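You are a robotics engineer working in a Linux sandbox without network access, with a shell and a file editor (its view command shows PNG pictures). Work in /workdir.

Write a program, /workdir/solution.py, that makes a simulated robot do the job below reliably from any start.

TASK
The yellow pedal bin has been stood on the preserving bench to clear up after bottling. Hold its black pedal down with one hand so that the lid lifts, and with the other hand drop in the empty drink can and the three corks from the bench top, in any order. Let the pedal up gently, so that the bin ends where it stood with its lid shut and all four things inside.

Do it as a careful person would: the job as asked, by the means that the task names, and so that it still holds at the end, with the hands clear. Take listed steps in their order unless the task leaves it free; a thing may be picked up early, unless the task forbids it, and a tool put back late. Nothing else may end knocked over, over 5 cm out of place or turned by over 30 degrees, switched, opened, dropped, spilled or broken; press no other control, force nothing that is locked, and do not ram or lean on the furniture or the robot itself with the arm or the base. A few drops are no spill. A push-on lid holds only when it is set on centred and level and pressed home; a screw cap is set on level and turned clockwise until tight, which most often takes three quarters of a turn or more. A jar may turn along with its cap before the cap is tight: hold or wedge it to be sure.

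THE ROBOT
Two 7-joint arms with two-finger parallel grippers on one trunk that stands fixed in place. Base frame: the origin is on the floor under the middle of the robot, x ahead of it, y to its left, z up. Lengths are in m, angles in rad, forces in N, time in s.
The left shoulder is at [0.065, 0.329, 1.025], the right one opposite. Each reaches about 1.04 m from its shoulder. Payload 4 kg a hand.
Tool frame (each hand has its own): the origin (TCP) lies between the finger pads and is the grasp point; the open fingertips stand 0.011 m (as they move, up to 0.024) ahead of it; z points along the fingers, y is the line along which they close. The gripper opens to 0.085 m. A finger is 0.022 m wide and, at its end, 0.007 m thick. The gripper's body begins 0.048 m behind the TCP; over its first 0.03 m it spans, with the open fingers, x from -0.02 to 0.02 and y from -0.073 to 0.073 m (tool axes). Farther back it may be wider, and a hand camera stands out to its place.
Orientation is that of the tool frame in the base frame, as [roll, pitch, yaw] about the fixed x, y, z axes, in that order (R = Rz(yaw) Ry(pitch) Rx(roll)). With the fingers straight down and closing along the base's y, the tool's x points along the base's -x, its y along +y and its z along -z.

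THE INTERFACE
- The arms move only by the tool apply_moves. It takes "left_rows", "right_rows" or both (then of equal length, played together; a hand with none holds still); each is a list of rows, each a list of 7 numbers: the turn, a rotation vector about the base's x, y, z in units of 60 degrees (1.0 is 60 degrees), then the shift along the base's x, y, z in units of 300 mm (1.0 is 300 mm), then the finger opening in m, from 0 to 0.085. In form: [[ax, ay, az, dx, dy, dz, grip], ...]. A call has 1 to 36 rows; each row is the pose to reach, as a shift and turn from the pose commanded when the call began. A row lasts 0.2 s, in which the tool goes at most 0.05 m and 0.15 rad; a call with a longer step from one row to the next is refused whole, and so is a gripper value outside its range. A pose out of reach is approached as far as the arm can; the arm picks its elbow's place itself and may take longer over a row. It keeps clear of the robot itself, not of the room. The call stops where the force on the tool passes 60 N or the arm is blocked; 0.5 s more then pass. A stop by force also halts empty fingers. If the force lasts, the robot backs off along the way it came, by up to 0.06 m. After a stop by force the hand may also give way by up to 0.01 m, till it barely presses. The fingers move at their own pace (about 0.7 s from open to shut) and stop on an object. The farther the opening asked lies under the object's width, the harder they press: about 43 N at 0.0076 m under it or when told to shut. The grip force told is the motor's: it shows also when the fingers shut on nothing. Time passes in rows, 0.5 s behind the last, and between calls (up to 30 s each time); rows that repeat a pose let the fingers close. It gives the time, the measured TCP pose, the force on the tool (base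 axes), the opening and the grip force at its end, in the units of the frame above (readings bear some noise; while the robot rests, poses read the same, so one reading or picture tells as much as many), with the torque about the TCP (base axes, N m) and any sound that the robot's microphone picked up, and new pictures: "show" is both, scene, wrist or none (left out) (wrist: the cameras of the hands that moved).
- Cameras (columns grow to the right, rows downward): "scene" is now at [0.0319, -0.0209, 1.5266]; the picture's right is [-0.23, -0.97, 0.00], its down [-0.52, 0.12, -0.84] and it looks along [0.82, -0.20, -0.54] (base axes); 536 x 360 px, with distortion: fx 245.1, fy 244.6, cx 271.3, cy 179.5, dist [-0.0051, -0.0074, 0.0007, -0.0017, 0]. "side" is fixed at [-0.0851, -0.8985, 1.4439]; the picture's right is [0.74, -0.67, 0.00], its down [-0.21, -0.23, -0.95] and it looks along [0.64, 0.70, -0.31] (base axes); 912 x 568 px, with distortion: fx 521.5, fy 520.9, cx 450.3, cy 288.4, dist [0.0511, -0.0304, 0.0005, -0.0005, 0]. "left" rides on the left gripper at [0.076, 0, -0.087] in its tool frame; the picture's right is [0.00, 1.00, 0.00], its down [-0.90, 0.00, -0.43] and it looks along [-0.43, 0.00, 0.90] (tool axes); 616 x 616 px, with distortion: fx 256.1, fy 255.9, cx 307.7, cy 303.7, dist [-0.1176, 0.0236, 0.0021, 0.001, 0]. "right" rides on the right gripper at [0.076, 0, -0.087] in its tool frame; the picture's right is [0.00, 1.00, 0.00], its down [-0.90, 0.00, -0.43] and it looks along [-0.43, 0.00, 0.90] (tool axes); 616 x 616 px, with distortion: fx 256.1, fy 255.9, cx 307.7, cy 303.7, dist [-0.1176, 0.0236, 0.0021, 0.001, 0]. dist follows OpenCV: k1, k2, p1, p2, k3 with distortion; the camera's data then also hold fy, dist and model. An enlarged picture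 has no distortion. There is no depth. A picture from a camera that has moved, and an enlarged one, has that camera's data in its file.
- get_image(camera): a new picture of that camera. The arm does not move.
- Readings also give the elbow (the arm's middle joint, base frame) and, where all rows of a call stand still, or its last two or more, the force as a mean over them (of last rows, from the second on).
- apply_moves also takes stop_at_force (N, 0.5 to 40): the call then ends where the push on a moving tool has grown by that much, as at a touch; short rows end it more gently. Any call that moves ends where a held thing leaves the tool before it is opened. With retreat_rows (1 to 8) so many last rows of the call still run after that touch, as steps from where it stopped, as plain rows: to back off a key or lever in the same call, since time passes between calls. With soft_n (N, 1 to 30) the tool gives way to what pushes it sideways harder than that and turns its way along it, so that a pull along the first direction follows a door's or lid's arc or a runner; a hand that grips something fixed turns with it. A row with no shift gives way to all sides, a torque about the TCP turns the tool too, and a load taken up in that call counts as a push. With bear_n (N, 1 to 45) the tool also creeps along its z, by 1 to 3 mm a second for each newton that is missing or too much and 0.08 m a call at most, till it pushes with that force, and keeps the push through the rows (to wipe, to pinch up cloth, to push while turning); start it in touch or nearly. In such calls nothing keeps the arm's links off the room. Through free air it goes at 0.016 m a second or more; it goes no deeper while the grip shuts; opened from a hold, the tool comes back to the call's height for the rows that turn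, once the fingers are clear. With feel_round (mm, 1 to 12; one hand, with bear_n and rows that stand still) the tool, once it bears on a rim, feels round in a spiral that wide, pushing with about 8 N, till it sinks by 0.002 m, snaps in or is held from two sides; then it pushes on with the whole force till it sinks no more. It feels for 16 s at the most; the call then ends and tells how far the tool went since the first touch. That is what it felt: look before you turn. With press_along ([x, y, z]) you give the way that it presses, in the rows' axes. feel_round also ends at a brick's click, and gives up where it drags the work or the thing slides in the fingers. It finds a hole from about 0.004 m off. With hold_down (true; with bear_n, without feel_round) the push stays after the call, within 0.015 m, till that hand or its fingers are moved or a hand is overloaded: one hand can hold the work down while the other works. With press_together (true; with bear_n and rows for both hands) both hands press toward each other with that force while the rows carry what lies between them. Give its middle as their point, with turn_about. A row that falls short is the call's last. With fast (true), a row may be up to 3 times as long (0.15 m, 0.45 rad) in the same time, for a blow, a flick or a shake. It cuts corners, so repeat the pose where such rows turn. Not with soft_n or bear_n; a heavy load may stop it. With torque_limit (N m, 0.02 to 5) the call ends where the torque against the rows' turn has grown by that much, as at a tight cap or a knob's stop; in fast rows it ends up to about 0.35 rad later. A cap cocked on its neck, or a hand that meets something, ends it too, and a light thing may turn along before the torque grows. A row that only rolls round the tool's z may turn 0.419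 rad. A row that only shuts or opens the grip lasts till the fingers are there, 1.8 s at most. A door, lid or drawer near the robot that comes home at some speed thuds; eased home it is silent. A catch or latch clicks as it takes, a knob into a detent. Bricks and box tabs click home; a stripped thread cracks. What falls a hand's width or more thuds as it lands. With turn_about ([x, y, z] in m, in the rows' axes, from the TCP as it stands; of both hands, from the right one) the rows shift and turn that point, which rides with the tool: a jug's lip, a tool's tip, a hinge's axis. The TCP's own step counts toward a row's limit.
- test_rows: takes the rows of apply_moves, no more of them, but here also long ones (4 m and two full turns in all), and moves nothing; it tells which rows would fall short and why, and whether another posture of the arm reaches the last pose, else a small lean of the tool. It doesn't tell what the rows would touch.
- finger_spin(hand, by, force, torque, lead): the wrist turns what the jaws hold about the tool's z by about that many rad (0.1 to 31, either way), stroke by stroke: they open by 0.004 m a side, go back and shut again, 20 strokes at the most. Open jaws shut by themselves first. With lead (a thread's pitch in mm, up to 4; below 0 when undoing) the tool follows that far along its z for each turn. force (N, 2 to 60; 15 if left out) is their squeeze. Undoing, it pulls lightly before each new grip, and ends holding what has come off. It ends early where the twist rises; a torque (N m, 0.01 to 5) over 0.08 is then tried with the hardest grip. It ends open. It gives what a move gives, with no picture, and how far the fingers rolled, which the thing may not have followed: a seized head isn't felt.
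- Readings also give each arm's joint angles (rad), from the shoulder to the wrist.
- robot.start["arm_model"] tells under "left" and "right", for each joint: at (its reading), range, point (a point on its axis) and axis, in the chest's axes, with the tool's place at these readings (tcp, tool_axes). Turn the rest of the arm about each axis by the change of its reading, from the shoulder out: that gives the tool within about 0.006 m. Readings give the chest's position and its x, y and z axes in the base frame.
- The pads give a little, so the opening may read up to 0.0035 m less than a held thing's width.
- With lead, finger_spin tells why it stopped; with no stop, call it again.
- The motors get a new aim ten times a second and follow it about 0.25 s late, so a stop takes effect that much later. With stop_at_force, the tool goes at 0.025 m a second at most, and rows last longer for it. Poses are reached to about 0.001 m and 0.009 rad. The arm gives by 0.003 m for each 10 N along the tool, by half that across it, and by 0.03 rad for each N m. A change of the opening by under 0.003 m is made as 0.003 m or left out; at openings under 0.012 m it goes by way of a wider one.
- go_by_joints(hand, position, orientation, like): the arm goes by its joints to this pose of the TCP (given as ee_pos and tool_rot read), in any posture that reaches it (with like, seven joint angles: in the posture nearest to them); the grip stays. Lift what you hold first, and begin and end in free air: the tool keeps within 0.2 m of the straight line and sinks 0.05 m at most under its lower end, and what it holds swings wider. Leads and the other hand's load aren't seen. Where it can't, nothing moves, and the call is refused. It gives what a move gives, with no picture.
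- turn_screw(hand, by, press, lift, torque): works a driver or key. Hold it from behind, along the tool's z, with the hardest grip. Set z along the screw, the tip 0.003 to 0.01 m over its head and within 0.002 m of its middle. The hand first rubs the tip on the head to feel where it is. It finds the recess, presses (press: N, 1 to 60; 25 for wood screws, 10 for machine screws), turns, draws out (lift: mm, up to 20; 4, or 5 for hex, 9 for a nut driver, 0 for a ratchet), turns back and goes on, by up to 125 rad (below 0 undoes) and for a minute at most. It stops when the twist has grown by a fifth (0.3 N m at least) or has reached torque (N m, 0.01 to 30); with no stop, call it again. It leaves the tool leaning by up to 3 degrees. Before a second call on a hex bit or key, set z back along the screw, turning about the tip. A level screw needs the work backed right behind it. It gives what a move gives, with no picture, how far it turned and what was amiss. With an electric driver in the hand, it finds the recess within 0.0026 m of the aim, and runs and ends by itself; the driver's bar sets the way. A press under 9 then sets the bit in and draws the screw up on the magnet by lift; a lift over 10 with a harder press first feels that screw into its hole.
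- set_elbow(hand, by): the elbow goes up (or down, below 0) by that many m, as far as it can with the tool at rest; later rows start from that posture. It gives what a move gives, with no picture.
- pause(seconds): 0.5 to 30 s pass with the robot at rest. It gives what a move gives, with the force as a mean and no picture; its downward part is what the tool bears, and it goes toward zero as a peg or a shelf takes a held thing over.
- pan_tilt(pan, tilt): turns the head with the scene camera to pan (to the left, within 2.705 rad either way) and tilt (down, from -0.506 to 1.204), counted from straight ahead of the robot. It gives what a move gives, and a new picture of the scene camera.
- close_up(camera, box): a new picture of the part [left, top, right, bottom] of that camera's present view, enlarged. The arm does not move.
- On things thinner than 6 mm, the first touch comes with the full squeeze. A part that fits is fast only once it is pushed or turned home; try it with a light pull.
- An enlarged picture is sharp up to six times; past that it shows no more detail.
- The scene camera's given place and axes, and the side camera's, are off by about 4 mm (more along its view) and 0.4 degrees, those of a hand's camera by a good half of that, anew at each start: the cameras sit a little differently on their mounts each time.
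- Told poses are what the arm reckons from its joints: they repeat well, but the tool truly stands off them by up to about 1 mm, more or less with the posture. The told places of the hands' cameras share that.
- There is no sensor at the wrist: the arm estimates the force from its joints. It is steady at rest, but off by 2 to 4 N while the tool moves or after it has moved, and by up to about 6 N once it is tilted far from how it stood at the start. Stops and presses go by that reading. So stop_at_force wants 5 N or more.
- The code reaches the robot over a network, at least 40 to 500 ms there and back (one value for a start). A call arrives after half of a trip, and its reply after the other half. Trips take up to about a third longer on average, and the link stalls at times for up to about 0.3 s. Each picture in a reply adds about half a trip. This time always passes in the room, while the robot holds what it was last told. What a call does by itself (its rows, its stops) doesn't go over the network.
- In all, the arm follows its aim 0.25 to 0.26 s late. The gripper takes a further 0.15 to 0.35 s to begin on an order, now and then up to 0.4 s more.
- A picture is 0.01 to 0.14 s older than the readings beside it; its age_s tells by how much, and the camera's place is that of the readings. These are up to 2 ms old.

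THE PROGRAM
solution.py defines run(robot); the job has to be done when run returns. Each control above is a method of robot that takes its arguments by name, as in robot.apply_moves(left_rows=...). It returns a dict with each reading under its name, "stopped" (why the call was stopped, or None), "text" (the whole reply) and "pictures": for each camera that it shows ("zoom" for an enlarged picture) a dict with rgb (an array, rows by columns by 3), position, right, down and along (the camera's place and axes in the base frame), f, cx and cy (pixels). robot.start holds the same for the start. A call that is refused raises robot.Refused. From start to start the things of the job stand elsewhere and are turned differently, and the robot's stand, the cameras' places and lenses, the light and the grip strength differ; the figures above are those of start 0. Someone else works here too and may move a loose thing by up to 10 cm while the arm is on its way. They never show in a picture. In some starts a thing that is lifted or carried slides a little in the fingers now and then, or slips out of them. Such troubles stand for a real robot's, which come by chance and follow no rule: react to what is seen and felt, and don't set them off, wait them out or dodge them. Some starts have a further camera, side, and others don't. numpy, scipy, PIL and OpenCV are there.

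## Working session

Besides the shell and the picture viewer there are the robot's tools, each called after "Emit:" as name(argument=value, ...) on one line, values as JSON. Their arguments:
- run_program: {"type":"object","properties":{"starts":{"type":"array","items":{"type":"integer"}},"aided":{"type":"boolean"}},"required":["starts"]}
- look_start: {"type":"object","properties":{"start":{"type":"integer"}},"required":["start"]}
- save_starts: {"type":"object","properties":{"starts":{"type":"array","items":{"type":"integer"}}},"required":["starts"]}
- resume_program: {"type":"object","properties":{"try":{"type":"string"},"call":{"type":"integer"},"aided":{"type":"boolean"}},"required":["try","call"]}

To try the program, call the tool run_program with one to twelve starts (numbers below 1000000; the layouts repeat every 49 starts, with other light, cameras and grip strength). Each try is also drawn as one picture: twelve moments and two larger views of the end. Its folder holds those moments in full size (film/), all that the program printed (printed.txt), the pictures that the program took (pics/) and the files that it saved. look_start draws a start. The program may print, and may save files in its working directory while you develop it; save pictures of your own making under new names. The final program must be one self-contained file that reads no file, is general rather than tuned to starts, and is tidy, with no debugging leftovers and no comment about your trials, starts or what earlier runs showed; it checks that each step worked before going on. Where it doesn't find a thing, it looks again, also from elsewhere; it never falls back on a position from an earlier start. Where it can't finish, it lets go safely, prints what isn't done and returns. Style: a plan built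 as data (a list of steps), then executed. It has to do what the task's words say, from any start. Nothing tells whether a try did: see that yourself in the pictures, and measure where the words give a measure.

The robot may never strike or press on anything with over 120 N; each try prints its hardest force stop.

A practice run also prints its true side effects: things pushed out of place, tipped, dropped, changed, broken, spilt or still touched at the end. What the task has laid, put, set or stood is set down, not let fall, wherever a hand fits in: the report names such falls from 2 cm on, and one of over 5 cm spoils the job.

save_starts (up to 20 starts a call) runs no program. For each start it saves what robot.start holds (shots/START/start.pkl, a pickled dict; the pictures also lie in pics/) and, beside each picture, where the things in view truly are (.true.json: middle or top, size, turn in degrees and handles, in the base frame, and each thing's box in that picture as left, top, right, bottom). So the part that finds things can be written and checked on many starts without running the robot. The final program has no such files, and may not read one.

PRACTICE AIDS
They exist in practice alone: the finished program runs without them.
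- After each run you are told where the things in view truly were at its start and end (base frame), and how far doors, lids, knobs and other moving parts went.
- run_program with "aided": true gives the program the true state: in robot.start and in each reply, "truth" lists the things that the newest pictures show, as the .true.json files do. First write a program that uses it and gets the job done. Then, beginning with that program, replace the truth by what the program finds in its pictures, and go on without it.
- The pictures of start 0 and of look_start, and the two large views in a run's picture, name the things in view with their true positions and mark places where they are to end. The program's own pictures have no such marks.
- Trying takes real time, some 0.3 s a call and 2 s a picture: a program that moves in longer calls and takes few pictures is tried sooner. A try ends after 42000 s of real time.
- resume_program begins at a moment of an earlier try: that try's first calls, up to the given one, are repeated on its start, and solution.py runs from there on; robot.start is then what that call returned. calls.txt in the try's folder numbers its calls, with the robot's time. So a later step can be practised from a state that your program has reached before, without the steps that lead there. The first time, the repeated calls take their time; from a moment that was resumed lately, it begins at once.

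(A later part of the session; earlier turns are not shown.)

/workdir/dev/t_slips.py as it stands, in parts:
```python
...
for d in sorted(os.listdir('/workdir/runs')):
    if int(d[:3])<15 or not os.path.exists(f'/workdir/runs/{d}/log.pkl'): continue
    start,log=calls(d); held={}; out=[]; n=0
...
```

Emit:
run_program(starts=[136,142,146,98,100,103,104,107,120,143,134,141], aided=true)

```text
start 136: the program ran to its end; ended at 334 s after 145 calls; force stops 0; side effects: none; picture: runs/026_start136/film.png
truly, at the start (base frame, m): empty lemonade can middle [0.562, -0.482, 0.917], turned 55.0 degrees; yellow recycling bin middle [0.879, 0.008, 1.032], turned -125.0 degrees; cork middle [0.529, 0.061, 0.881], turned 146.0 degrees; cork middle [0.559, -0.17, 0.881], turned 80.0 degrees; cork middle [0.631, 0.048, 0.881], turned 38.0 degrees; vinegar cruet middle [0.55, 0.175, 0.902], turned -90.0 degrees; lettuce middle [0.55, 0.6, 0.906], turned -90.0 degrees; vinegar crock tap middle [0.765, 0.38, 1.043], turned to 0.0 degrees (shut 0.0, open 90.0)
truly, at the end (base frame, m): empty lemonade can middle [0.847, -0.031, 0.917], turned 143.0 degrees; yellow recycling bin middle [0.879, 0.008, 1.032], turned -125.0 degrees; cork middle [0.794, -0.023, 0.896], turned 120.0 degrees; cork middle [0.796, 0.051, 0.896], turned 126.0 degrees; cork middle [0.939, 0.061, 0.896], turned 22.0 degrees; lettuce middle [0.55, 0.6, 0.906], turned -90.0 degrees
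truly, parts that move: vinegar crock tap turns from 0 (shut) to 90 (open) degrees: 0 at the start, 0 to 0 on the way, 0 at the end; yellow recycling bin pedal turns from 0 (shut) to 6 (open) degrees: -0 at the start, -0 to 6.5 on the way, -0 at the end; empty preserving jar lid turns from 0 (shut) to 115 (open) degrees: -0 at the start, -0 to -0 on the way, -0 at the end; yellow recycling bin lid turns from 0 (shut) to 94 (open) degrees: -0 at the start, -0 to 68.2 on the way, -0 at the end; can crusher lever turns from 0 (shut) to 85 (open) degrees: 85 at the start, 85 to 85 on the way, 85 at the end; jar of mirabelles clip turns from 0 (shut) to 110 (open) degrees: -0 at the start, -0 to -0 on the way, -0 at the end; jar of cherries clip turns from 0 (shut) to 110 (open) degrees: -0 at the start, -0 to -0 on the way, -0 at the end; jar of stewed apple clip turns from 0 (shut) to 110 (open) degrees: -0 at the start, -0 to -0 on the way, -0 at the end
Done.
real 631 cpu 10 calls 145

start 142: the program ran to its end; ended at 407 s after 176 calls; force stops 0; side effects: none; picture: runs/026_start142/film.png
truly, at the start (base frame, m): empty lemonade can middle [0.481, -0.265, 0.917], turned 88.0 degrees; yellow recycling bin middle [0.846, 0.043, 1.032], turned 5.0 degrees; cork middle [0.514, 0.364, 0.881], turned 171.0 degrees; cork middle [0.514, 0.089, 0.881], turned 59.0 degrees; cork middle [0.715, 0.205, 0.881], turned 105.0 degrees; vinegar cruet middle [0.607, 0.41, 0.902], turned -90.0 degrees; vinegar crock tap middle [0.765, 0.43, 1.043], turned to 0.0 degrees (shut 0.0, open 90.0); lettuce middle [0.55, 0.65, 0.906], turned -90.0 degrees
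truly, at the end (base frame, m): empty lemonade can middle [0.82, 0.056, 0.917], turned 134.0 degrees; yellow recycling bin middle [0.846, 0.043, 1.032], turned 5.0 degrees; cork middle [0.92, 0.0, 0.896], turned 76.0 degrees; cork middle [0.924, 0.052, 0.896], turned -40.0 degrees; cork middle [0.815, -0.052, 0.896], turned 71.0 degrees; lettuce middle [0.55, 0.65, 0.906], turned -90.0 degrees
truly, parts that move: vinegar crock tap turns from 0 (shut) to 90 (open) degrees: 0 at the start, 0 to 0 on the way, 0 at the end; yellow recycling bin pedal turns from 0 (shut) to 6 (open) degrees: -0 at the start, -0 to 6.5 on the way, -0 at the end; can crusher lever turns from 0 (shut) to 85 (open) degrees: 85 at the start, 85 to 85 on the way, 85 at the end; yellow recycling bin lid turns from 0 (shut) to 94 (open) degrees: -0 at the start, -0 to 68.2 on the way, -0 at the end; jar of stewed apple clip turns from 0 (shut) to 110 (open) degrees: -0 at the start, -0 to -0 on the way, -0 at the end; jar of ratatouille clip turns from 0 (shut) to 110 (open) degrees: -0 at the start, -0 to -0 on the way, -0 at the end; jar of mirabelles clip turns from 0 (shut) to 110 (open) degrees: -0 at the start, -0 to -0 on the way, -0 at the end; jar of mirabelles lid turns from 0 (shut) to 115 (open) degrees: -0 at the start, -0 to -0 on the way, -0 at the end
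a cork has slipped out of the fingers
a cork has slipped out of the fingers
Done.
real 797 cpu 11 calls 176

start 146: the program ran to its end; ended at 359 s after 179 calls; force stops 0; side effects: none; picture: runs/026_start146/film.png
truly, at the start (base frame, m): empty lemonade can middle [0.579, -0.519, 0.917], turned 98.0 degrees; yellow recycling bin middle [0.853, -0.05, 1.032], turned -9.0 degrees; cork middle [0.482, 0.04, 0.881], turned -113.0 degrees; cork middle [0.608, 0.055, 0.881], turned -37.0 degrees; cork middle [0.8, 0.217, 0.881], turned -21.0 degrees; vinegar cruet middle [0.55, 0.214, 0.902], turned -90.0 degrees; lettuce middle [0.55, 0.6, 0.906], turned -90.0 degrees; vinegar crock tap middle [0.765, 0.38, 1.043], turned to 0.0 degrees (shut 0.0, open 90.0)
truly, at the end (base frame, m): empty lemonade can middle [0.844, 0.017, 0.917], turned 90.0 degrees; yellow recycling bin middle [0.853, -0.05, 1.032], turned -9.0 degrees; cork middle [0.789, -0.12, 0.896], turned -106.0 degrees; cork middle [0.827, -0.147, 0.896], turned -109.0 degrees; cork middle [0.84, -0.088, 0.896], turned 84.0 degrees; lettuce middle [0.55, 0.6, 0.906], turned -90.0 degrees
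truly, parts that move: vinegar crock tap turns from 0 (shut) to 90 (open) degrees: 0 at the start, 0 to 0 on the way, 0 at the end; can crusher lever turns from 0 (shut) to 85 (open) degrees: 85 at the start, 85 to 85 on the way, 85 at the end; yellow recycling bin pedal turns from 0 (shut) to 6 (open) degrees: -0 at the start, -0 to 6.5 on the way, -0 at the end; yellow recycling bin lid turns from 0 (shut) to 94 (open) degrees: -0 at the start, -0 to 68.2 on the way, -0 at the end; jar of mirabelles clip turns from 0 (shut) to 110 (open) degrees: -0 at the start, -0 to -0 on the way, -0 at the end; jar of ratatouille clip turns from 0 (shut) to 110 (open) degrees: -0 at the start, -0 to -0 on the way, -0 at the end; jar of stewed apple clip turns from 0 (shut) to 110 (open) degrees: -0 at the start, -0 to -0 on the way, -0 at the end; jar of mirabelles lid turns from 0 (shut) to 115 (open) degrees: -0 at the start, -0 to -0 on the way, -0 at the end
a cork has slipped out of the fingers
a cork has slipped out of the fingers
Done.
real 699 cpu 12 calls 179

start 98: the program ran to its end; ended at 408 s after 223 calls; force stops 0; side effects: none; picture: runs/026_start98/film.png
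truly, at the start (base frame, m): empty lemonade can middle [0.532, -0.604, 0.917], turned 58.0 degrees; yellow recycling bin middle [0.809, 0.07, 1.032], turned -139.0 degrees; cork middle [0.562, -0.006, 0.881], turned -25.0 degrees; cork middle [0.519, -0.087, 0.881], turned -26.0 degrees; cork middle [0.465, -0.041, 0.881], turned 157.0 degrees; vinegar cruet middle [0.55, 0.231, 0.902], turned -90.0 degrees; lettuce middle [0.55, 0.6, 0.906], turned -90.0 degrees; vinegar crock tap middle [0.765, 0.38, 1.043], turned to 0.0 degrees (shut 0.0, open 90.0); yellow recycling bin pedal middle [0.711, 0.184, 0.899], turned to -0.0 degrees (shut 0.0, open 6.0); tall fridge-freezer fridge door middle [0.401, -1.019, 1.262], turned to 0.0 degrees (shut 0.0, open 112.0)
truly, at the end (base frame, m): empty lemonade can middle [0.629, -0.687, 0.878], turned -90.0 degrees; yellow recycling bin middle [0.81, 0.07, 1.032], turned -140.0 degrees; cork middle [0.789, 0.07, 0.896], turned -76.0 degrees; cork middle [0.726, 0.07, 0.896], turned -39.0 degrees; cork middle [0.717, 0.028, 0.905], turned 23.0 degrees
truly, parts that move: vinegar crock tap turns from 0 (shut) to 90 (open) degrees: 0 at the start, 0 to 0 on the way, 0 at the end; yellow recycling bin pedal turns from 0 (shut) to 6 (open) degrees: -0 at the start, -0 to 6.5 on the way, -0 at the end; tall fridge-freezer fridge door turns from 0 (shut) to 112 (open) degrees: 0 at the start, 0 to 0 on the way, 0 at the end; empty preserving jar lid turns from 0 (shut) to 115 (open) degrees: -0 at the start, -0 to -0 on the way, -0 at the end; yellow recycling bin lid turns from 0 (shut) to 94 (open) degrees: -0 at the start, -0 to 68.2 on the way, -0 at the end; can crusher lever turns from 0 (shut) to 85 (open) degrees: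 85 at the start, 85 to 85 on the way, 85 at the end; spinner basket turns from 0 (shut) to 360 (open) degrees: 0 at the start, 0 to 0 on the way, 0 at the end; salad spinner lid turns from 0 (shut) to 100 (open) degrees: -0 at the start, -0 to -0 on the way, -0 at the end
a can has slipped out of the fingers
a can has slipped out of the fingers
a can has slipped out of the fingers
a can is left for later: a can is not to be seen
Not done: 1 can(s) not known to be in the bin
real 785 cpu 15 calls 223

start 100: the program ran to its end; ended at 329 s after 153 calls; force stops 0; side effects: none; picture: runs/026_start100/film.png
truly, at the start (base frame, m): empty lemonade can middle [0.5, -0.306, 0.917], turned -94.0 degrees; yellow recycling bin middle [0.818, -0.108, 1.032], turned -75.0 degrees; cork middle [0.49, 0.251, 0.881], turned -58.0 degrees; cork middle [0.535, 0.206, 0.881], turned -99.0 degrees; cork middle [0.815, 0.182, 0.881], turned 36.0 degrees; vinegar cruet middle [0.55, 0.408, 0.902], turned -90.0 degrees; lettuce middle [0.55, 0.6, 0.906], turned -90.0 degrees; vinegar crock tap middle [0.765, 0.38, 1.043], turned to 0.0 degrees (shut 0.0, open 90.0); yellow recycling bin pedal middle [0.673, -0.146, 0.899], turned to -0.0 degrees (shut 0.0, open 6.0)
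truly, at the end (base frame, m): empty lemonade can middle [0.868, -0.062, 0.917], turned 46.0 degrees; yellow recycling bin middle [0.818, -0.108, 1.032], turned -75.0 degrees; cork middle [0.763, -0.122, 0.896], turned -124.0 degrees; cork middle [0.875, -0.18, 0.896], turned -139.0 degrees; cork middle [0.725, -0.071, 0.905], turned 113.0 degrees; lettuce middle [0.55, 0.6, 0.906], turned -90.0 degrees; vinegar cruet middle [0.55, 0.408, 0.902], turned -90.0 degrees
truly, parts that move: vinegar crock tap turns from 0 (shut) to 90 (open) degrees: 0 at the start, 0 to 0 on the way, 0 at the end; yellow recycling bin pedal turns from 0 (shut) to 6 (open) degrees: -0 at the start, -0 to 6.5 on the way, -0 at the end; yellow recycling bin lid turns from 0 (shut) to 94 (open) degrees: -0 at the start, -0 to 68.2 on the way, -0 at the end; can crusher lever turns from 0 (shut) to 85 (open) degrees: 85 at the start, 85 to 85 on the way, 85 at the end; empty preserving jar lid turns from 0 (shut) to 115 (open) degrees: -0 at the start, -0 to -0 on the way, -0 at the end; jar of mirabelles clip turns from 0 (shut) to 110 (open) degrees: -0 at the start, -0 to -0 on the way, -0 at the end; jar of ratatouille clip turns from 0 (shut) to 110 (open) degrees: -0 at the start, -0 to -0 on the way, -0 at the end; jar of stewed apple clip turns from 0 (shut) to 110 (open) degrees: -0 at the start, -0 to -0 on the way, -0 at the end
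Done.
real 602 cpu 17 calls 153

start 103: the program ran to its end; ended at 523 s after 247 calls; force stops 0; side effects: none; picture: runs/026_start103/film.png
truly, at the start (base frame, m): empty lemonade can middle [0.528, -0.328, 0.917], turned 41.0 degrees; yellow recycling bin middle [0.81, -0.15, 1.032], turned -11.0 degrees; cork middle [0.501, -0.122, 0.881], turned 100.0 degrees; cork middle [0.599, -0.064, 0.881], turned -71.0 degrees; cork middle [0.478, 0.083, 0.881], turned 174.0 degrees; vinegar cruet middle [0.55, 0.25, 0.902], turned -90.0 degrees; lettuce middle [0.55, 0.6, 0.906], turned -90.0 degrees; vinegar crock tap middle [0.765, 0.38, 1.043], turned to 0.0 degrees (shut 0.0, open 90.0)
truly, at the end (base frame, m): empty lemonade can middle [0.78, -0.088, 0.917], turned -66.0 degrees; yellow recycling bin middle [0.81, -0.15, 1.032], turned -11.0 degrees; cork middle [0.764, -0.227, 0.896], turned -118.0 degrees; cork middle [0.897, -0.191, 0.896], turned 136.0 degrees; cork middle [0.739, -0.188, 0.896], turned 66.0 degrees
truly, parts that move: vinegar crock tap turns from 0 (shut) to 90 (open) degrees: 0 at the start, 0 to 0 on the way, 0 at the end; yellow recycling bin pedal turns from 0 (shut) to 6 (open) degrees: -0 at the start, -0 to 6.5 on the way, -0 at the end; can crusher lever turns from 0 (shut) to 85 (open) degrees: 85 at the start, 85 to 85 on the way, 85 at the end; yellow recycling bin lid turns from 0 (shut) to 94 (open) degrees: -0 at the start, -0 to 68.2 on the way, -0 at the end; jar of mirabelles clip turns from 0 (shut) to 110 (open) degrees: -0 at the start, -0 to -0 on the way, -0 at the end; jar of ratatouille clip turns from 0 (shut) to 110 (open) degrees: -0 at the start, -0 to -0 on the way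, -0 at the end; jar of stewed apple clip turns from 0 (shut) to 110 (open) degrees: -0 at the start, -0 to -0 on the way, -0 at the end; empty preserving jar lid turns from 0 (shut) to 115 (open) degrees: -0 at the start, -0 to -0 on the way, -0 at the end
a cork has slipped out of the fingers
a cork is left for later: a cork is not to be seen
Not done: 1 cork(s) not known to be in the bin
real 966 cpu 14 calls 247

start 104: the program ran to its end; ended at 545 s after 268 calls; force stops 0; side effects: none; picture: runs/026_start104/film.png
truly, at the start (base frame, m): empty lemonade can middle [0.609, -0.204, 0.917], turned -145.0 degrees; yellow recycling bin middle [0.728, 0.175, 1.032], turned 86.0 degrees; cork middle [0.563, 0.329, 0.881], turned 180.0 degrees; cork middle [0.541, 0.532, 0.881], turned -134.0 degrees; cork middle [0.554, 0.212, 0.881], turned 141.0 degrees; vinegar cruet middle [0.566, 0.41, 0.902], turned -90.0 degrees; yellow recycling bin lid middle [0.729, 0.175, 1.223], turned to -0.0 degrees (shut 0.0, open 94.0); lettuce middle [0.6, 0.65, 0.906], turned -90.0 degrees
truly, at the end (base frame, m): empty lemonade can middle [0.731, 0.125, 0.917], turned 24.0 degrees; yellow recycling bin middle [0.73, 0.175, 1.032], turned 84.0 degrees; cork middle [0.769, 0.231, 0.896], turned 97.0 degrees; cork middle [0.811, 0.233, 0.896], turned -148.0 degrees; cork middle [0.683, 0.1, 0.896], turned 171.0 degrees
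truly, parts that move: yellow recycling bin lid turns from 0 (shut) to 94 (open) degrees: -0 at the start, -0 to 68.2 on the way, -0 at the end; vinegar crock tap turns from 0 (shut) to 90 (open) degrees: 0 at the start, 0 to 0 on the way, 0 at the end; can crusher lever turns from 0 (shut) to 85 (open) degrees: 85 at the start, 85 to 85 on the way, 85 at the end; yellow recycling bin pedal turns from 0 (shut) to 6 (open) degrees: -0 at the start, -0 to 6.5 on the way, -0 at the end; empty preserving jar lid turns from 0 (shut) to 115 (open) degrees: -0 at the start, -0 to -0 on the way, -0 at the end; empty preserving jar lid turns from 0 (shut) to 115 (open) degrees: -0 at the start, -0 to -0 on the way, -0 at the end; empty preserving jar lid turns from 0 (shut) to 115 (open) degrees: -0 at the start, -0 to -0 on the way, -0 at the end; empty preserving jar lid turns from 0 (shut) to 115 (open) degrees: -0 at the start, -0 to -0 on the way, -0 at the end
Done.
real 1008 cpu 24 calls 268

start 107: the program ran to its end; ended at 677 s after 288 calls; force stops 0; side effects: none; picture: runs/026_start107/film.png
truly, at the start (base frame, m): empty lemonade can middle [0.563, -0.535, 0.917], turned -113.0 degrees; yellow recycling bin middle [0.859, 0.041, 1.032], turned 115.0 degrees; cork middle [0.615, 0.201, 0.881], turned 31.0 degrees; cork middle [0.597, 0.4, 0.881], turned -61.0 degrees; cork middle [0.606, -0.053, 0.881], turned 58.0 degrees; vinegar cruet middle [0.55, 0.31, 0.902], turned -90.0 degrees; vinegar crock tap middle [0.765, 0.43, 1.043], turned to 0.0 degrees (shut 0.0, open 90.0); lettuce middle [0.55, 0.65, 0.906], turned -90.0 degrees; tall fridge-freezer fridge door middle [0.401, -0.969, 1.262], turned to 0.0 degrees (shut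 0.0, open 112.0)
truly, at the end (base frame, m): empty lemonade can middle [0.809, 0.05, 0.917], turned 55.0 degrees; yellow recycling bin middle [0.86, 0.045, 1.032], turned 118.0 degrees; cork middle [0.937, 0.008, 0.896], turned 26.0 degrees; cork middle [0.862, 0.124, 0.896], turned -154.0 degrees; cork middle [0.894, 0.072, 0.896], turned 27.0 degrees; lettuce middle [0.55, 0.65, 0.906], turned -90.0 degrees
truly, parts that move: vinegar crock tap turns from 0 (shut) to 90 (open) degrees: 0 at the start, 0 to 0 on the way, 0 at the end; tall fridge-freezer fridge door turns from 0 (shut) to 112 (open) degrees: 0 at the start, 0 to 0 on the way, 0 at the end; empty preserving jar lid turns from 0 (shut) to 115 (open) degrees: -0 at the start, -0 to -0 on the way, -0 at the end; empty preserving jar lid turns from 0 (shut) to 115 (open) degrees: -0 at the start, -0 to -0 on the way, -0 at the end; empty preserving jar lid turns from 0 (shut) to 115 (open) degrees: -0 at the start, -0 to -0 on the way, -0 at the end; yellow recycling bin lid turns from 0 (shut) to 94 (open) degrees: -0 at the start, -0 to 68.2 on the way, -0 at the end; yellow recycling bin pedal turns from 0 (shut) to 6 (open) degrees: -0 at the start, -0 to 6.5 on the way, -0 at the end; can crusher lever turns from 0 (shut) to 85 (open) degrees: 85 at the start, 85 to 85 on the way, 85 at the end
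Done.
real 1262 cpu 24 calls 288

start 120: the program ran to its end; ended at 395 s after 167 calls; force stops 0; side effects: none; picture: runs/026_start120/film.png
truly, at the start (base frame, m): empty lemonade can middle [0.578, 0.218, 0.917], turned -69.0 degrees; yellow recycling bin middle [0.795, 0.509, 1.032], turned -45.0 degrees; cork middle [0.525, 0.36, 0.881], turned -92.0 degrees; cork middle [0.338, 0.436, 0.881], turned -87.0 degrees; cork middle [0.663, 0.6, 0.881], turned 76.0 degrees; vinegar cruet middle [0.283, 0.566, 0.902], turned -45.0 degrees; yellow recycling bin pedal middle [0.689, 0.402, 0.899], turned to -0.0 degrees (shut 0.0, open 6.0)
truly, at the end (base frame, m): empty lemonade can middle [0.746, 0.487, 0.917], turned -121.0 degrees; yellow recycling bin middle [0.795, 0.509, 1.032], turned -45.0 degrees; cork middle [0.818, 0.598, 0.896], turned -64.0 degrees; cork middle [0.852, 0.512, 0.896], turned 38.0 degrees; cork middle [0.717, 0.557, 0.896], turned 48.0 degrees; vinegar cruet middle [0.283, 0.566, 0.902], turned -45.0 degrees; lettuce middle [0.0, 0.849, 0.906], turned -45.0 degrees; vinegar crock tap middle [0.308, 0.845, 1.043], turned to 0.0 degrees (shut 0.0, open 90.0)
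truly, parts that move: yellow recycling bin pedal turns from 0 (shut) to 6 (open) degrees: -0 at the start, -0 to 6.5 on the way, -0 at the end; vinegar crock tap turns from 0 (shut) to 90 (open) degrees: 0 at the start, 0 to 0 on the way, 0 at the end; yellow recycling bin lid turns from 0 (shut) to 94 (open) degrees: -0 at the start, -0 to 68.2 on the way, -0 at the end; can crusher lever turns from 0 (shut) to 85 (open) degrees: 85 at the start, 85 to 85 on the way, 85 at the end
Done.
real 713 cpu 11 calls 167

start 143: the program ran to its end; ended at 630 s after 299 calls; force stops 0; side effects: none; picture: runs/026_start143/film.png
truly, at the start (base frame, m): empty lemonade can middle [0.508, -0.286, 0.917], turned 116.0 degrees; yellow recycling bin middle [0.705, -0.009, 1.032], turned 92.0 degrees; cork middle [0.488, 0.282, 0.881], turned -90.0 degrees; cork middle [0.522, 0.228, 0.881], turned -115.0 degrees; cork middle [0.615, 0.319, 0.881], turned 51.0 degrees; vinegar cruet middle [0.489, 0.46, 0.902], turned -90.0 degrees; vinegar crock tap middle [0.765, 0.48, 1.043], turned to 0.0 degrees (shut 0.0, open 90.0)
truly, at the end (base frame, m): empty lemonade can middle [0.667, -0.049, 0.917], turned 14.0 degrees; yellow recycling bin middle [0.713, -0.012, 1.032], turned 88.0 degrees; cork middle [0.646, 0.061, 0.896], turned -54.0 degrees; cork middle [0.776, -0.053, 0.896], turned -1.0 degrees; cork middle [0.726, 0.0, 0.896], turned -154.0 degrees; vinegar cruet middle [0.489, 0.46, 0.902], turned -90.0 degrees; tall fridge-freezer fridge door middle [0.401, -0.919, 1.262], turned to 0.0 degrees (shut 0.0, open 112.0); lettuce middle [0.55, 0.7, 0.906], turned -90.0 degrees
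truly, parts that move: vinegar crock tap turns from 0 (shut) to 90 (open) degrees: 0 at the start, 0 to 0 on the way, 0 at the end; tall fridge-freezer fridge door turns from 0 (shut) to 112 (open) degrees: 0 at the start, 0 to 0 on the way, 0 at the end; yellow recycling bin lid turns from 0 (shut) to 94 (open) degrees: -0 at the start, -0 to 68.2 on the way, -0 at the end; yellow recycling bin pedal turns from 0 (shut) to 6 (open) degrees: -0 at the start, -0 to 6.5 on the way, -0 at the end; can crusher lever turns from 0 (shut) to 85 (open) degrees: 85 at the start, 85 to 85 on the way, 85 at the end; empty preserving jar lid turns from 0 (shut) to 115 (open) degrees: -0 at the start, -0 to -0 on the way, -0 at the end; jar of mirabelles clip turns from 0 (shut) to 110 (open) degrees: -0 at the start, -0 to -0 on the way, -0 at the end; jar of stewed apple clip turns from 0 (shut) to 110 (open) degrees: -0 at the start, -0 to -0 on the way, -0 at the end
a cork has slipped out of the fingers
a cork has slipped out of the fingers
Done.
real 1208 cpu 24 calls 299

start 134: the program ran to its end; ended at 580 s after 253 calls; force stops 0; side effects: none; picture: runs/026_start134/film.png
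truly, at the start (base frame, m): empty lemonade can middle [0.546, -0.125, 0.917], turned 65.0 degrees; yellow recycling bin middle [0.945, -0.188, 1.032], turned 1.0 degrees; cork middle [0.608, 0.021, 0.881], turned 77.0 degrees; cork middle [0.574, 0.462, 0.881], turned 43.0 degrees; cork middle [0.771, 0.209, 0.881], turned 48.0 degrees; vinegar cruet middle [0.6, 0.388, 0.902], turned -90.0 degrees; lettuce middle [0.6, 0.55, 0.906], turned -90.0 degrees
truly, at the end (base frame, m): empty lemonade can middle [0.908, -0.122, 0.917], turned -66.0 degrees; yellow recycling bin middle [0.94, -0.183, 1.032], turned -2.0 degrees; cork middle [0.894, -0.262, 0.896], turned -130.0 degrees; cork middle [0.851, -0.183, 0.896], turned 78.0 degrees; cork middle [0.925, -0.236, 0.896], turned 155.0 degrees; lettuce middle [0.606, 0.554, 0.906], turned -89.0 degrees; vinegar cruet middle [0.6, 0.388, 0.902], turned -90.0 degrees
truly, parts that move: vinegar crock tap turns from 0 (shut) to 90 (open) degrees: 0 at the start, 0 to 0 on the way, 0 at the end; yellow recycling bin lid turns from 0 (shut) to 94 (open) degrees: -0 at the start, -0 to 68.2 on the way, -0 at the end; yellow recycling bin pedal turns from 0 (shut) to 6 (open) degrees: -0 at the start, -0 to 6.5 on the way, -0 at the end; can crusher lever turns from 0 (shut) to 85 (open) degrees: 85 at the start, 85 to 85 on the way, 85 at the end; jar of mirabelles clip turns from 0 (shut) to 110 (open) degrees: -0 at the start, -0 to -0 on the way, -0 at the end; jar of stewed apple clip turns from 0 (shut) to 110 (open) degrees: -0 at the start, -0 to -0 on the way, -0 at the end; empty preserving jar lid turns from 0 (shut) to 115 (open) degrees: -0 at the start, -0 to -0 on the way, -0 at the end; empty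 preserving jar lid turns from 0 (shut) to 115 (open) degrees: -0 at the start, -0 to -0 on the way, -0 at the end
Done.
real 1065 cpu 17 calls 253

start 141: the program ran to its end; ended at 560 s after 236 calls; force stops 0; side effects: none; picture: runs/026_start141/film.png
truly, at the start (base frame, m): empty lemonade can middle [0.544, -0.387, 0.917], turned 24.0 degrees; yellow recycling bin middle [0.937, -0.138, 1.032], turned 21.0 degrees; cork middle [0.54, -0.028, 0.881], turned 171.0 degrees; cork middle [0.588, 0.116, 0.881], turned 24.0 degrees; cork middle [0.805, 0.096, 0.881], turned -21.0 degrees; vinegar cruet middle [0.6, 0.197, 0.902], turned -90.0 degrees; lettuce middle [0.6, 0.6, 0.906], turned -90.0 degrees
truly, at the end (base frame, m): empty lemonade can middle [0.886, -0.129, 0.917], turned 131.0 degrees; yellow recycling bin middle [0.936, -0.135, 1.032], turned 24.0 degrees; cork middle [1.017, -0.178, 0.896], turned 157.0 degrees; cork middle [1.028, -0.134, 0.896], turned -60.0 degrees; cork middle [0.897, -0.179, 0.896], turned -53.0 degrees; lettuce middle [0.6, 0.6, 0.906], turned -90.0 degrees
truly, parts that move: vinegar crock tap turns from 0 (shut) to 90 (open) degrees: 0 at the start, 0 to 0 on the way, 0 at the end; yellow recycling bin lid turns from 0 (shut) to 94 (open) degrees: -0 at the start, -0 to 68.2 on the way, -0 at the end; yellow recycling bin pedal turns from 0 (shut) to 6 (open) degrees: -0 at the start, -0 to 6.5 on the way, -0 at the end; can crusher lever turns from 0 (shut) to 85 (open) degrees: 85 at the start, 85 to 85 on the way, 85 at the end
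Done.
real 1020 cpu 16 calls 236
```

```bash
cd /workdir/dev; sed -i 's/if int(d\[:3\])<15 /if int(d[:3])<int(sys.argv[1]) /' t_slips.py; python3 t_slips.py 25; grep -v '^ease\|^press\|^cruet\|^crock\|^squeeze\|^arc\|^again' ../runs/026_start98/trace.txt | cut -c1-250 | sed 's/np.float64//g'
```

```text
025_start101 4 no slips; 025_start116 5 no slips; 025_start119 7
    ok   call 27 left apply_mo after 12.8s gap 0.0236 gf 16.4 ang (-28, 68)->(-14, 67) from [ 0.65 -0.13  0.9 ] at [0.68 0.29 0.9 ]
    ok   call 44 right apply_mo after 12.1s gap 0.0652 gf 7.8 ang (-9, 67)->(11, 67) from [ 0.54 -0.4   0.96] at [ 0.56 -0.04  0.97]
    SLIP call 76 left go_by_jo after 5.5s gap 0.024 gf 16.3 ang (-54, 83)->(-73, 57) from [0.64 0.07 0.9 ] at [0.71 0.11 1.04]
    ok   call 99 left apply_mo after 22.4s gap 0.0236 gf 16.2 ang (-3, 82)->(-36, 12) from [0.67 0.08 0.89] at [ 0.87 -0.02  1.28]
    ok   call 117 left apply_mo after 16.2s gap 0.024 gf 16.4 ang (-4, 75)->(-36, 12) from [0.68 0.29 0.9 ] at [ 0.87 -0.02  1.28]
    ok   call 137 left apply_mo after 22.2s gap 0.0656 gf 8.3 ang (-36, 53)->(-36, 0) from [ 0.56 -0.03  0.96] at [ 0.85 -0.01  1.32]
    ok   call 156 left apply_mo after 16.7s gap 0.024 gf 16.3 ang (-15, 83)->(-36, 12) from [0.7  0.16 0.9 ] at [ 0.87 -0.02  1.28]
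025_start122 5
    SLIP call 42 right go_by_jo after 4.8s gap 0.0236 gf 22.0 ang (51, 68)->(34, 44) from [0.46 0.19 0.9 ] at [0.58 0.09 1.05]
    ok   call 96 right apply_mo after 18.7s gap 0.024 gf 23.6 ang (41, 56)->(4, 12) from [0.63 0.12 0.89] at [ 0.79 -0.08  1.28]
    ok   call 115 right apply_mo after 21.8s gap 0.024 gf 21.9 ang (40, 45)->(4, 12) from [0.52 0.24 0.89] at [ 0.8  -0.07  1.28]
    ok   call 134 right apply_mo after 17.6s gap 0.0656 gf 11.4 ang (6, 67)->(-20, 0) from [ 0.51 -0.28  0.96] at [ 0.78 -0.09  1.31]
    ok   call 191 right apply_mo after 42.4s gap 0.0236 gf 21.9 ang (35, 52)->(4, 12) from [0.62 0.06 0.89] at [ 0.79 -0.07  1.28]
025_start123 4 no slips; 025_start124 5 no slips; 025_start125 5
    ok   call 101 right apply_mo after 17.3s gap 0.024 gf 18.5 ang (40, 60)->(10, 12) from [0.6  0.13 0.9 ] at [0.85 0.02 1.28]
    ok   call 119 right apply_mo after 21.3s gap 0.0235 gf 18.5 ang (57, 45)->(10, 12) from [0.58 0.23 0.89] at [0.85 0.02 1.28]
    SLIP call 139 right go_by_jo after 17.0s gap 0.0235 gf 18.9 ang (71, 37)->(56, 31) from [0.48 0.42 0.89] at [0.64 0.14 1.19]
    ok   call 176 right apply_mo after 24.5s gap 0.0249 gf 23.1 ang (50, 45)->(11, 12) from [0.65 0.17 0.89] at [0.85 0.02 1.28]
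    ok   call 197 right apply_mo after 23.2s gap 0.0656 gf 8.4 ang (3, 67)->(-1, -12) from [ 0.59 -0.3   0.96] at [0.83 0.01 1.3 ]
025_start126 4 no slips; 025_start127 5 no slips; 025_start128 5 no slips; 025_start130 5 no slips; 025_start135 5 no slips; 026_start100 5 no slips; 026_start103 4
    SLIP call 41 left go_by_jo after 4.7s gap 0.0239 gf 17.4 ang (-19, 68)->(-12, 62) from [0.47 0.08 0.9 ] at [0.61 0.06 0.99]
    ok   call 62 left apply_mo after 23.0s gap 0.0239 gf 18.8 ang (-45, 68)->(-20, 0) from [0.62 0.02 0.89] at [ 0.78 -0.18  1.28]
    ok   call 108 left apply_mo after 21.8s gap 0.0237 gf 17.2 ang (39, 67)->(-8, 0) from [ 0.58 -0.08  0.89] at [ 0.76 -0.17  1.28]
    ok   call 146 left apply_mo after 23.1s gap 0.0652 gf 8.3 ang (-55, 60)->(4, -12) from [ 0.52 -0.32  0.96] at [ 0.76 -0.17  1.31]
026_start104 5 no slips; 026_start107 5 no slips; 026_start120 5 no slips; 026_start134 4 no slips; 026_start136 4 no slips; 026_start141 4 no slips; 026_start142 6
    ok   call 48 left apply_mo after 19.4s gap 0.0238 gf 17.8 ang (-18, 68)->(4, 12) from [0.51 0.09 0.9 ] at [0.83 0.   1.28]
    ok   call 73 left apply_mo after 30.4s gap 0.0647 gf 6.6 ang (-64, 37)->(16, -12) from [ 0.48 -0.26  0.95] at [0.81 0.01 1.31]
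    SLIP call 84 left apply_mo after 2.3s gap 0.0242 gf 17.5 ang (5, 75)->(5, 75) from [0.51 0.37 0.9 ] at [0.51 0.36 0.95]
    SLIP call 96 left go_by_jo after 5.6s gap 0.0238 gf 17.4 ang (5, 67)->(10, 56) from [0.51 0.36 0.9 ] at [0.57 0.32 0.97]
    ok   call 120 left apply_mo after 27.1s gap 0.0456 gf 31.0 ang (-75, 90)->(4, 0) from [0.61 0.36 0.89] at [0.8  0.02 1.27]
    ok   call 142 left apply_mo after 25.4s gap 0.0242 gf 18.0 ang (0, 67)->(4, 12) from [0.71 0.21 0.9 ] at [0.83 0.   1.28]
026_start143 6
    SLIP call 103 left apply_mo after 1.8s gap 0.024 gf 18.8 ang (-18, 75)->(-15, 75) from [0.49 0.28 0.9 ] at [0.48 0.29 0.95]
    ok   call 123 left apply_mo after 23.7s gap 0.0423 gf 30.9 ang (-37, 67)->(-4, 0) from [0.51 0.32 0.89] at [ 0.68 -0.03  1.28]
    ok   call 143 left apply_mo after 18.3s gap 0.0237 gf 18.1 ang (-13, 67)->(-4, 12) from [0.52 0.23 0.9 ] at [ 0.69 -0.05  1.28]
    ok   call 169 left apply_mo after 29.9s gap 0.0657 gf 8.6 ang (-44, 37)->(8, -12) from [ 0.5  -0.28  0.95] at [ 0.67 -0.04  1.32]
    SLIP call 181 left go_by_jo after 4.6s gap 0.024 gf 18.4 ang (-2, 68)->(4, 65) from [0.61 0.32 0.9 ] at [0.6  0.32 0.95]
    ok   call 203 left apply_mo after 24.1s gap 0.024 gf 17.9 ang (3, 67)->(-4, 0) from [0.65 0.33 0.89] at [ 0.66 -0.04  1.28]
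026_start146 7
    ok   call 24 right apply_mo after 10.9s gap 0.0646 gf 5.7 ang (-21, 67)->(2, 67) from [ 0.58 -0.52  0.96] at [ 0.6  -0.21  0.96]
    ok   call 63 left apply_mo after 18.4s gap 0.024 gf 18.1 ang (-24, 67)->(-14, 12) from [0.48 0.04 0.9 ] at [ 0.83 -0.09  1.28]
    SLIP call 73 left apply_mo after 2.2s gap 0.0237 gf 19.0 ang (-26, 67)->(-27, 67) from [0.6  0.06 0.9 ] at [0.6  0.06 0.94]
    SLIP call 84 left apply_mo after 2.1s gap 0.0237 gf 18.3 ang (-27, 68)->(-26, 68) from [0.6  0.06 0.9 ] at [0.59 0.06 0.94]
    ok   call 103 left apply_mo after 19.5s gap 0.0237 gf 18.6 ang (-26, 68)->(-14, 12) from [0.6  0.06 0.9 ] at [ 0.83 -0.09  1.28]
    ok   call 128 left apply_mo after 23.5s gap 0.0656 gf 6.7 ang (-45, 60)->(-2, -12) from [ 0.6  -0.21  0.96] at [ 0.81 -0.07  1.3 ]
    ok   call 146 left apply_mo after 16.4s gap 0.0237 gf 19.1 ang (-8, 67)->(-14, 12) from [0.8  0.22 0.9 ] at [ 0.83 -0.09  1.28]
026_start98 6
    ok   call 48 right apply_mo after 18.1s gap 0.024 gf 25.9 ang (16, 68)->(28, 24) from [ 0.46 -0.05  0.9 ] at [0.78 0.08 1.28]
    ok   call 64 right apply_mo after 15.3s gap 0.024 gf 22.7 ang (27, 68)->(28, 24) from [ 0.52 -0.09  0.9 ] at [0.78 0.08 1.28]
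    ok   call 80 right apply_mo after 16.4s gap 0.024 gf 22.0 ang (33, 67)->(28, 24) from [ 0.56 -0.01  0.9 ] at [0.78 0.08 1.28]
    SLIP call 91 right go_by_jo after 3.9s gap 0.0657 gf 12.8 ang (-51, 60)->(-35, 51) from [ 0.53 -0.6   0.96] at [ 0.59 -0.46  1.09]
    SLIP call 105 right apply_mo after 1.9s gap 0.0648 gf 8.4 ang (-29, 67)->(-28, 67) from [ 0.69 -0.58  0.9 ] at [ 0.69 -0.58  0.95]
    SLIP call 118 right go_by_jo after 4.7s gap 0.0657 gf 12.7 ang (-20, 67)->(-17, 53) from [ 0.69 -0.58  0.9 ] at [ 0.72 -0.4   1.01]
step get_ready [] 0.0
step survey [] 19.4
Approach(turn=(0.0), shift=array([-0.,  0.]), pedal_hand='left', cost=(1.2821630922666325), moves=[], things=[Thing(kind='cork', xy=array([ 0.465, -0.038]), lying=None, rough=True), Thing(kind='cork', xy=array([ 0.52 , -0.083]), l
step press_pedal ['left'] 21.2
   [ 27 apply_moves 51.9 None ['heard: click'] ]
step drop_in ['right', Thing(kind='cork', xy=array([ 0.465, -0.038]), lying=None, rough=True)] 56.8
head error [ 0.002 -0.007]
   [ 48 apply_moves 91.6 None ['heard: thud'] ]
step drop_in ['right', Thing(kind='cork', xy=array([ 0.521, -0.087]), lying=None, rough=False)] 93.5
   [ 64 apply_moves 120.4 None ['heard: thud'] ]
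step drop_in ['right', Thing(kind='cork', xy=array([ 0.564, -0.007]), lying=None, rough=False)] 122.2
   [ 80 apply_moves 152.8 None ['heard: thud'] ]
step drop_in ['right', Thing(kind='can', xy=array([ 0.535, -0.616]), lying=None, rough=True)] 154.6
head error [-0.003  0.007]
   [ 91 go_by_joints 173.7 stopped (right hand): the held thing left the tool; the commanded pose is now the measured one ['heard: thud'] ]
   [ 105 apply_moves 196.1 stopped in row 5 (right hand): the held thing left the tool; the commanded pose is now the measured one [] ]
   [ 118 go_by_joints 216.2 stopped (right hand): the held thing left the tool; the commanded pose is now the measured one [] ]
step put_back [] 229.6
step park [] 229.6
step ease_pedal_up [] 229.6
step park [] 298.3
step check_lid_shut [] 308.1
step survey [] 309.3
Approach(turn=0.0, shift=array([0., 0.]), pedal_hand='', cost=10.0, moves=[], things=[])
step restore_bin [] 407.7
step park [] 407.7
```

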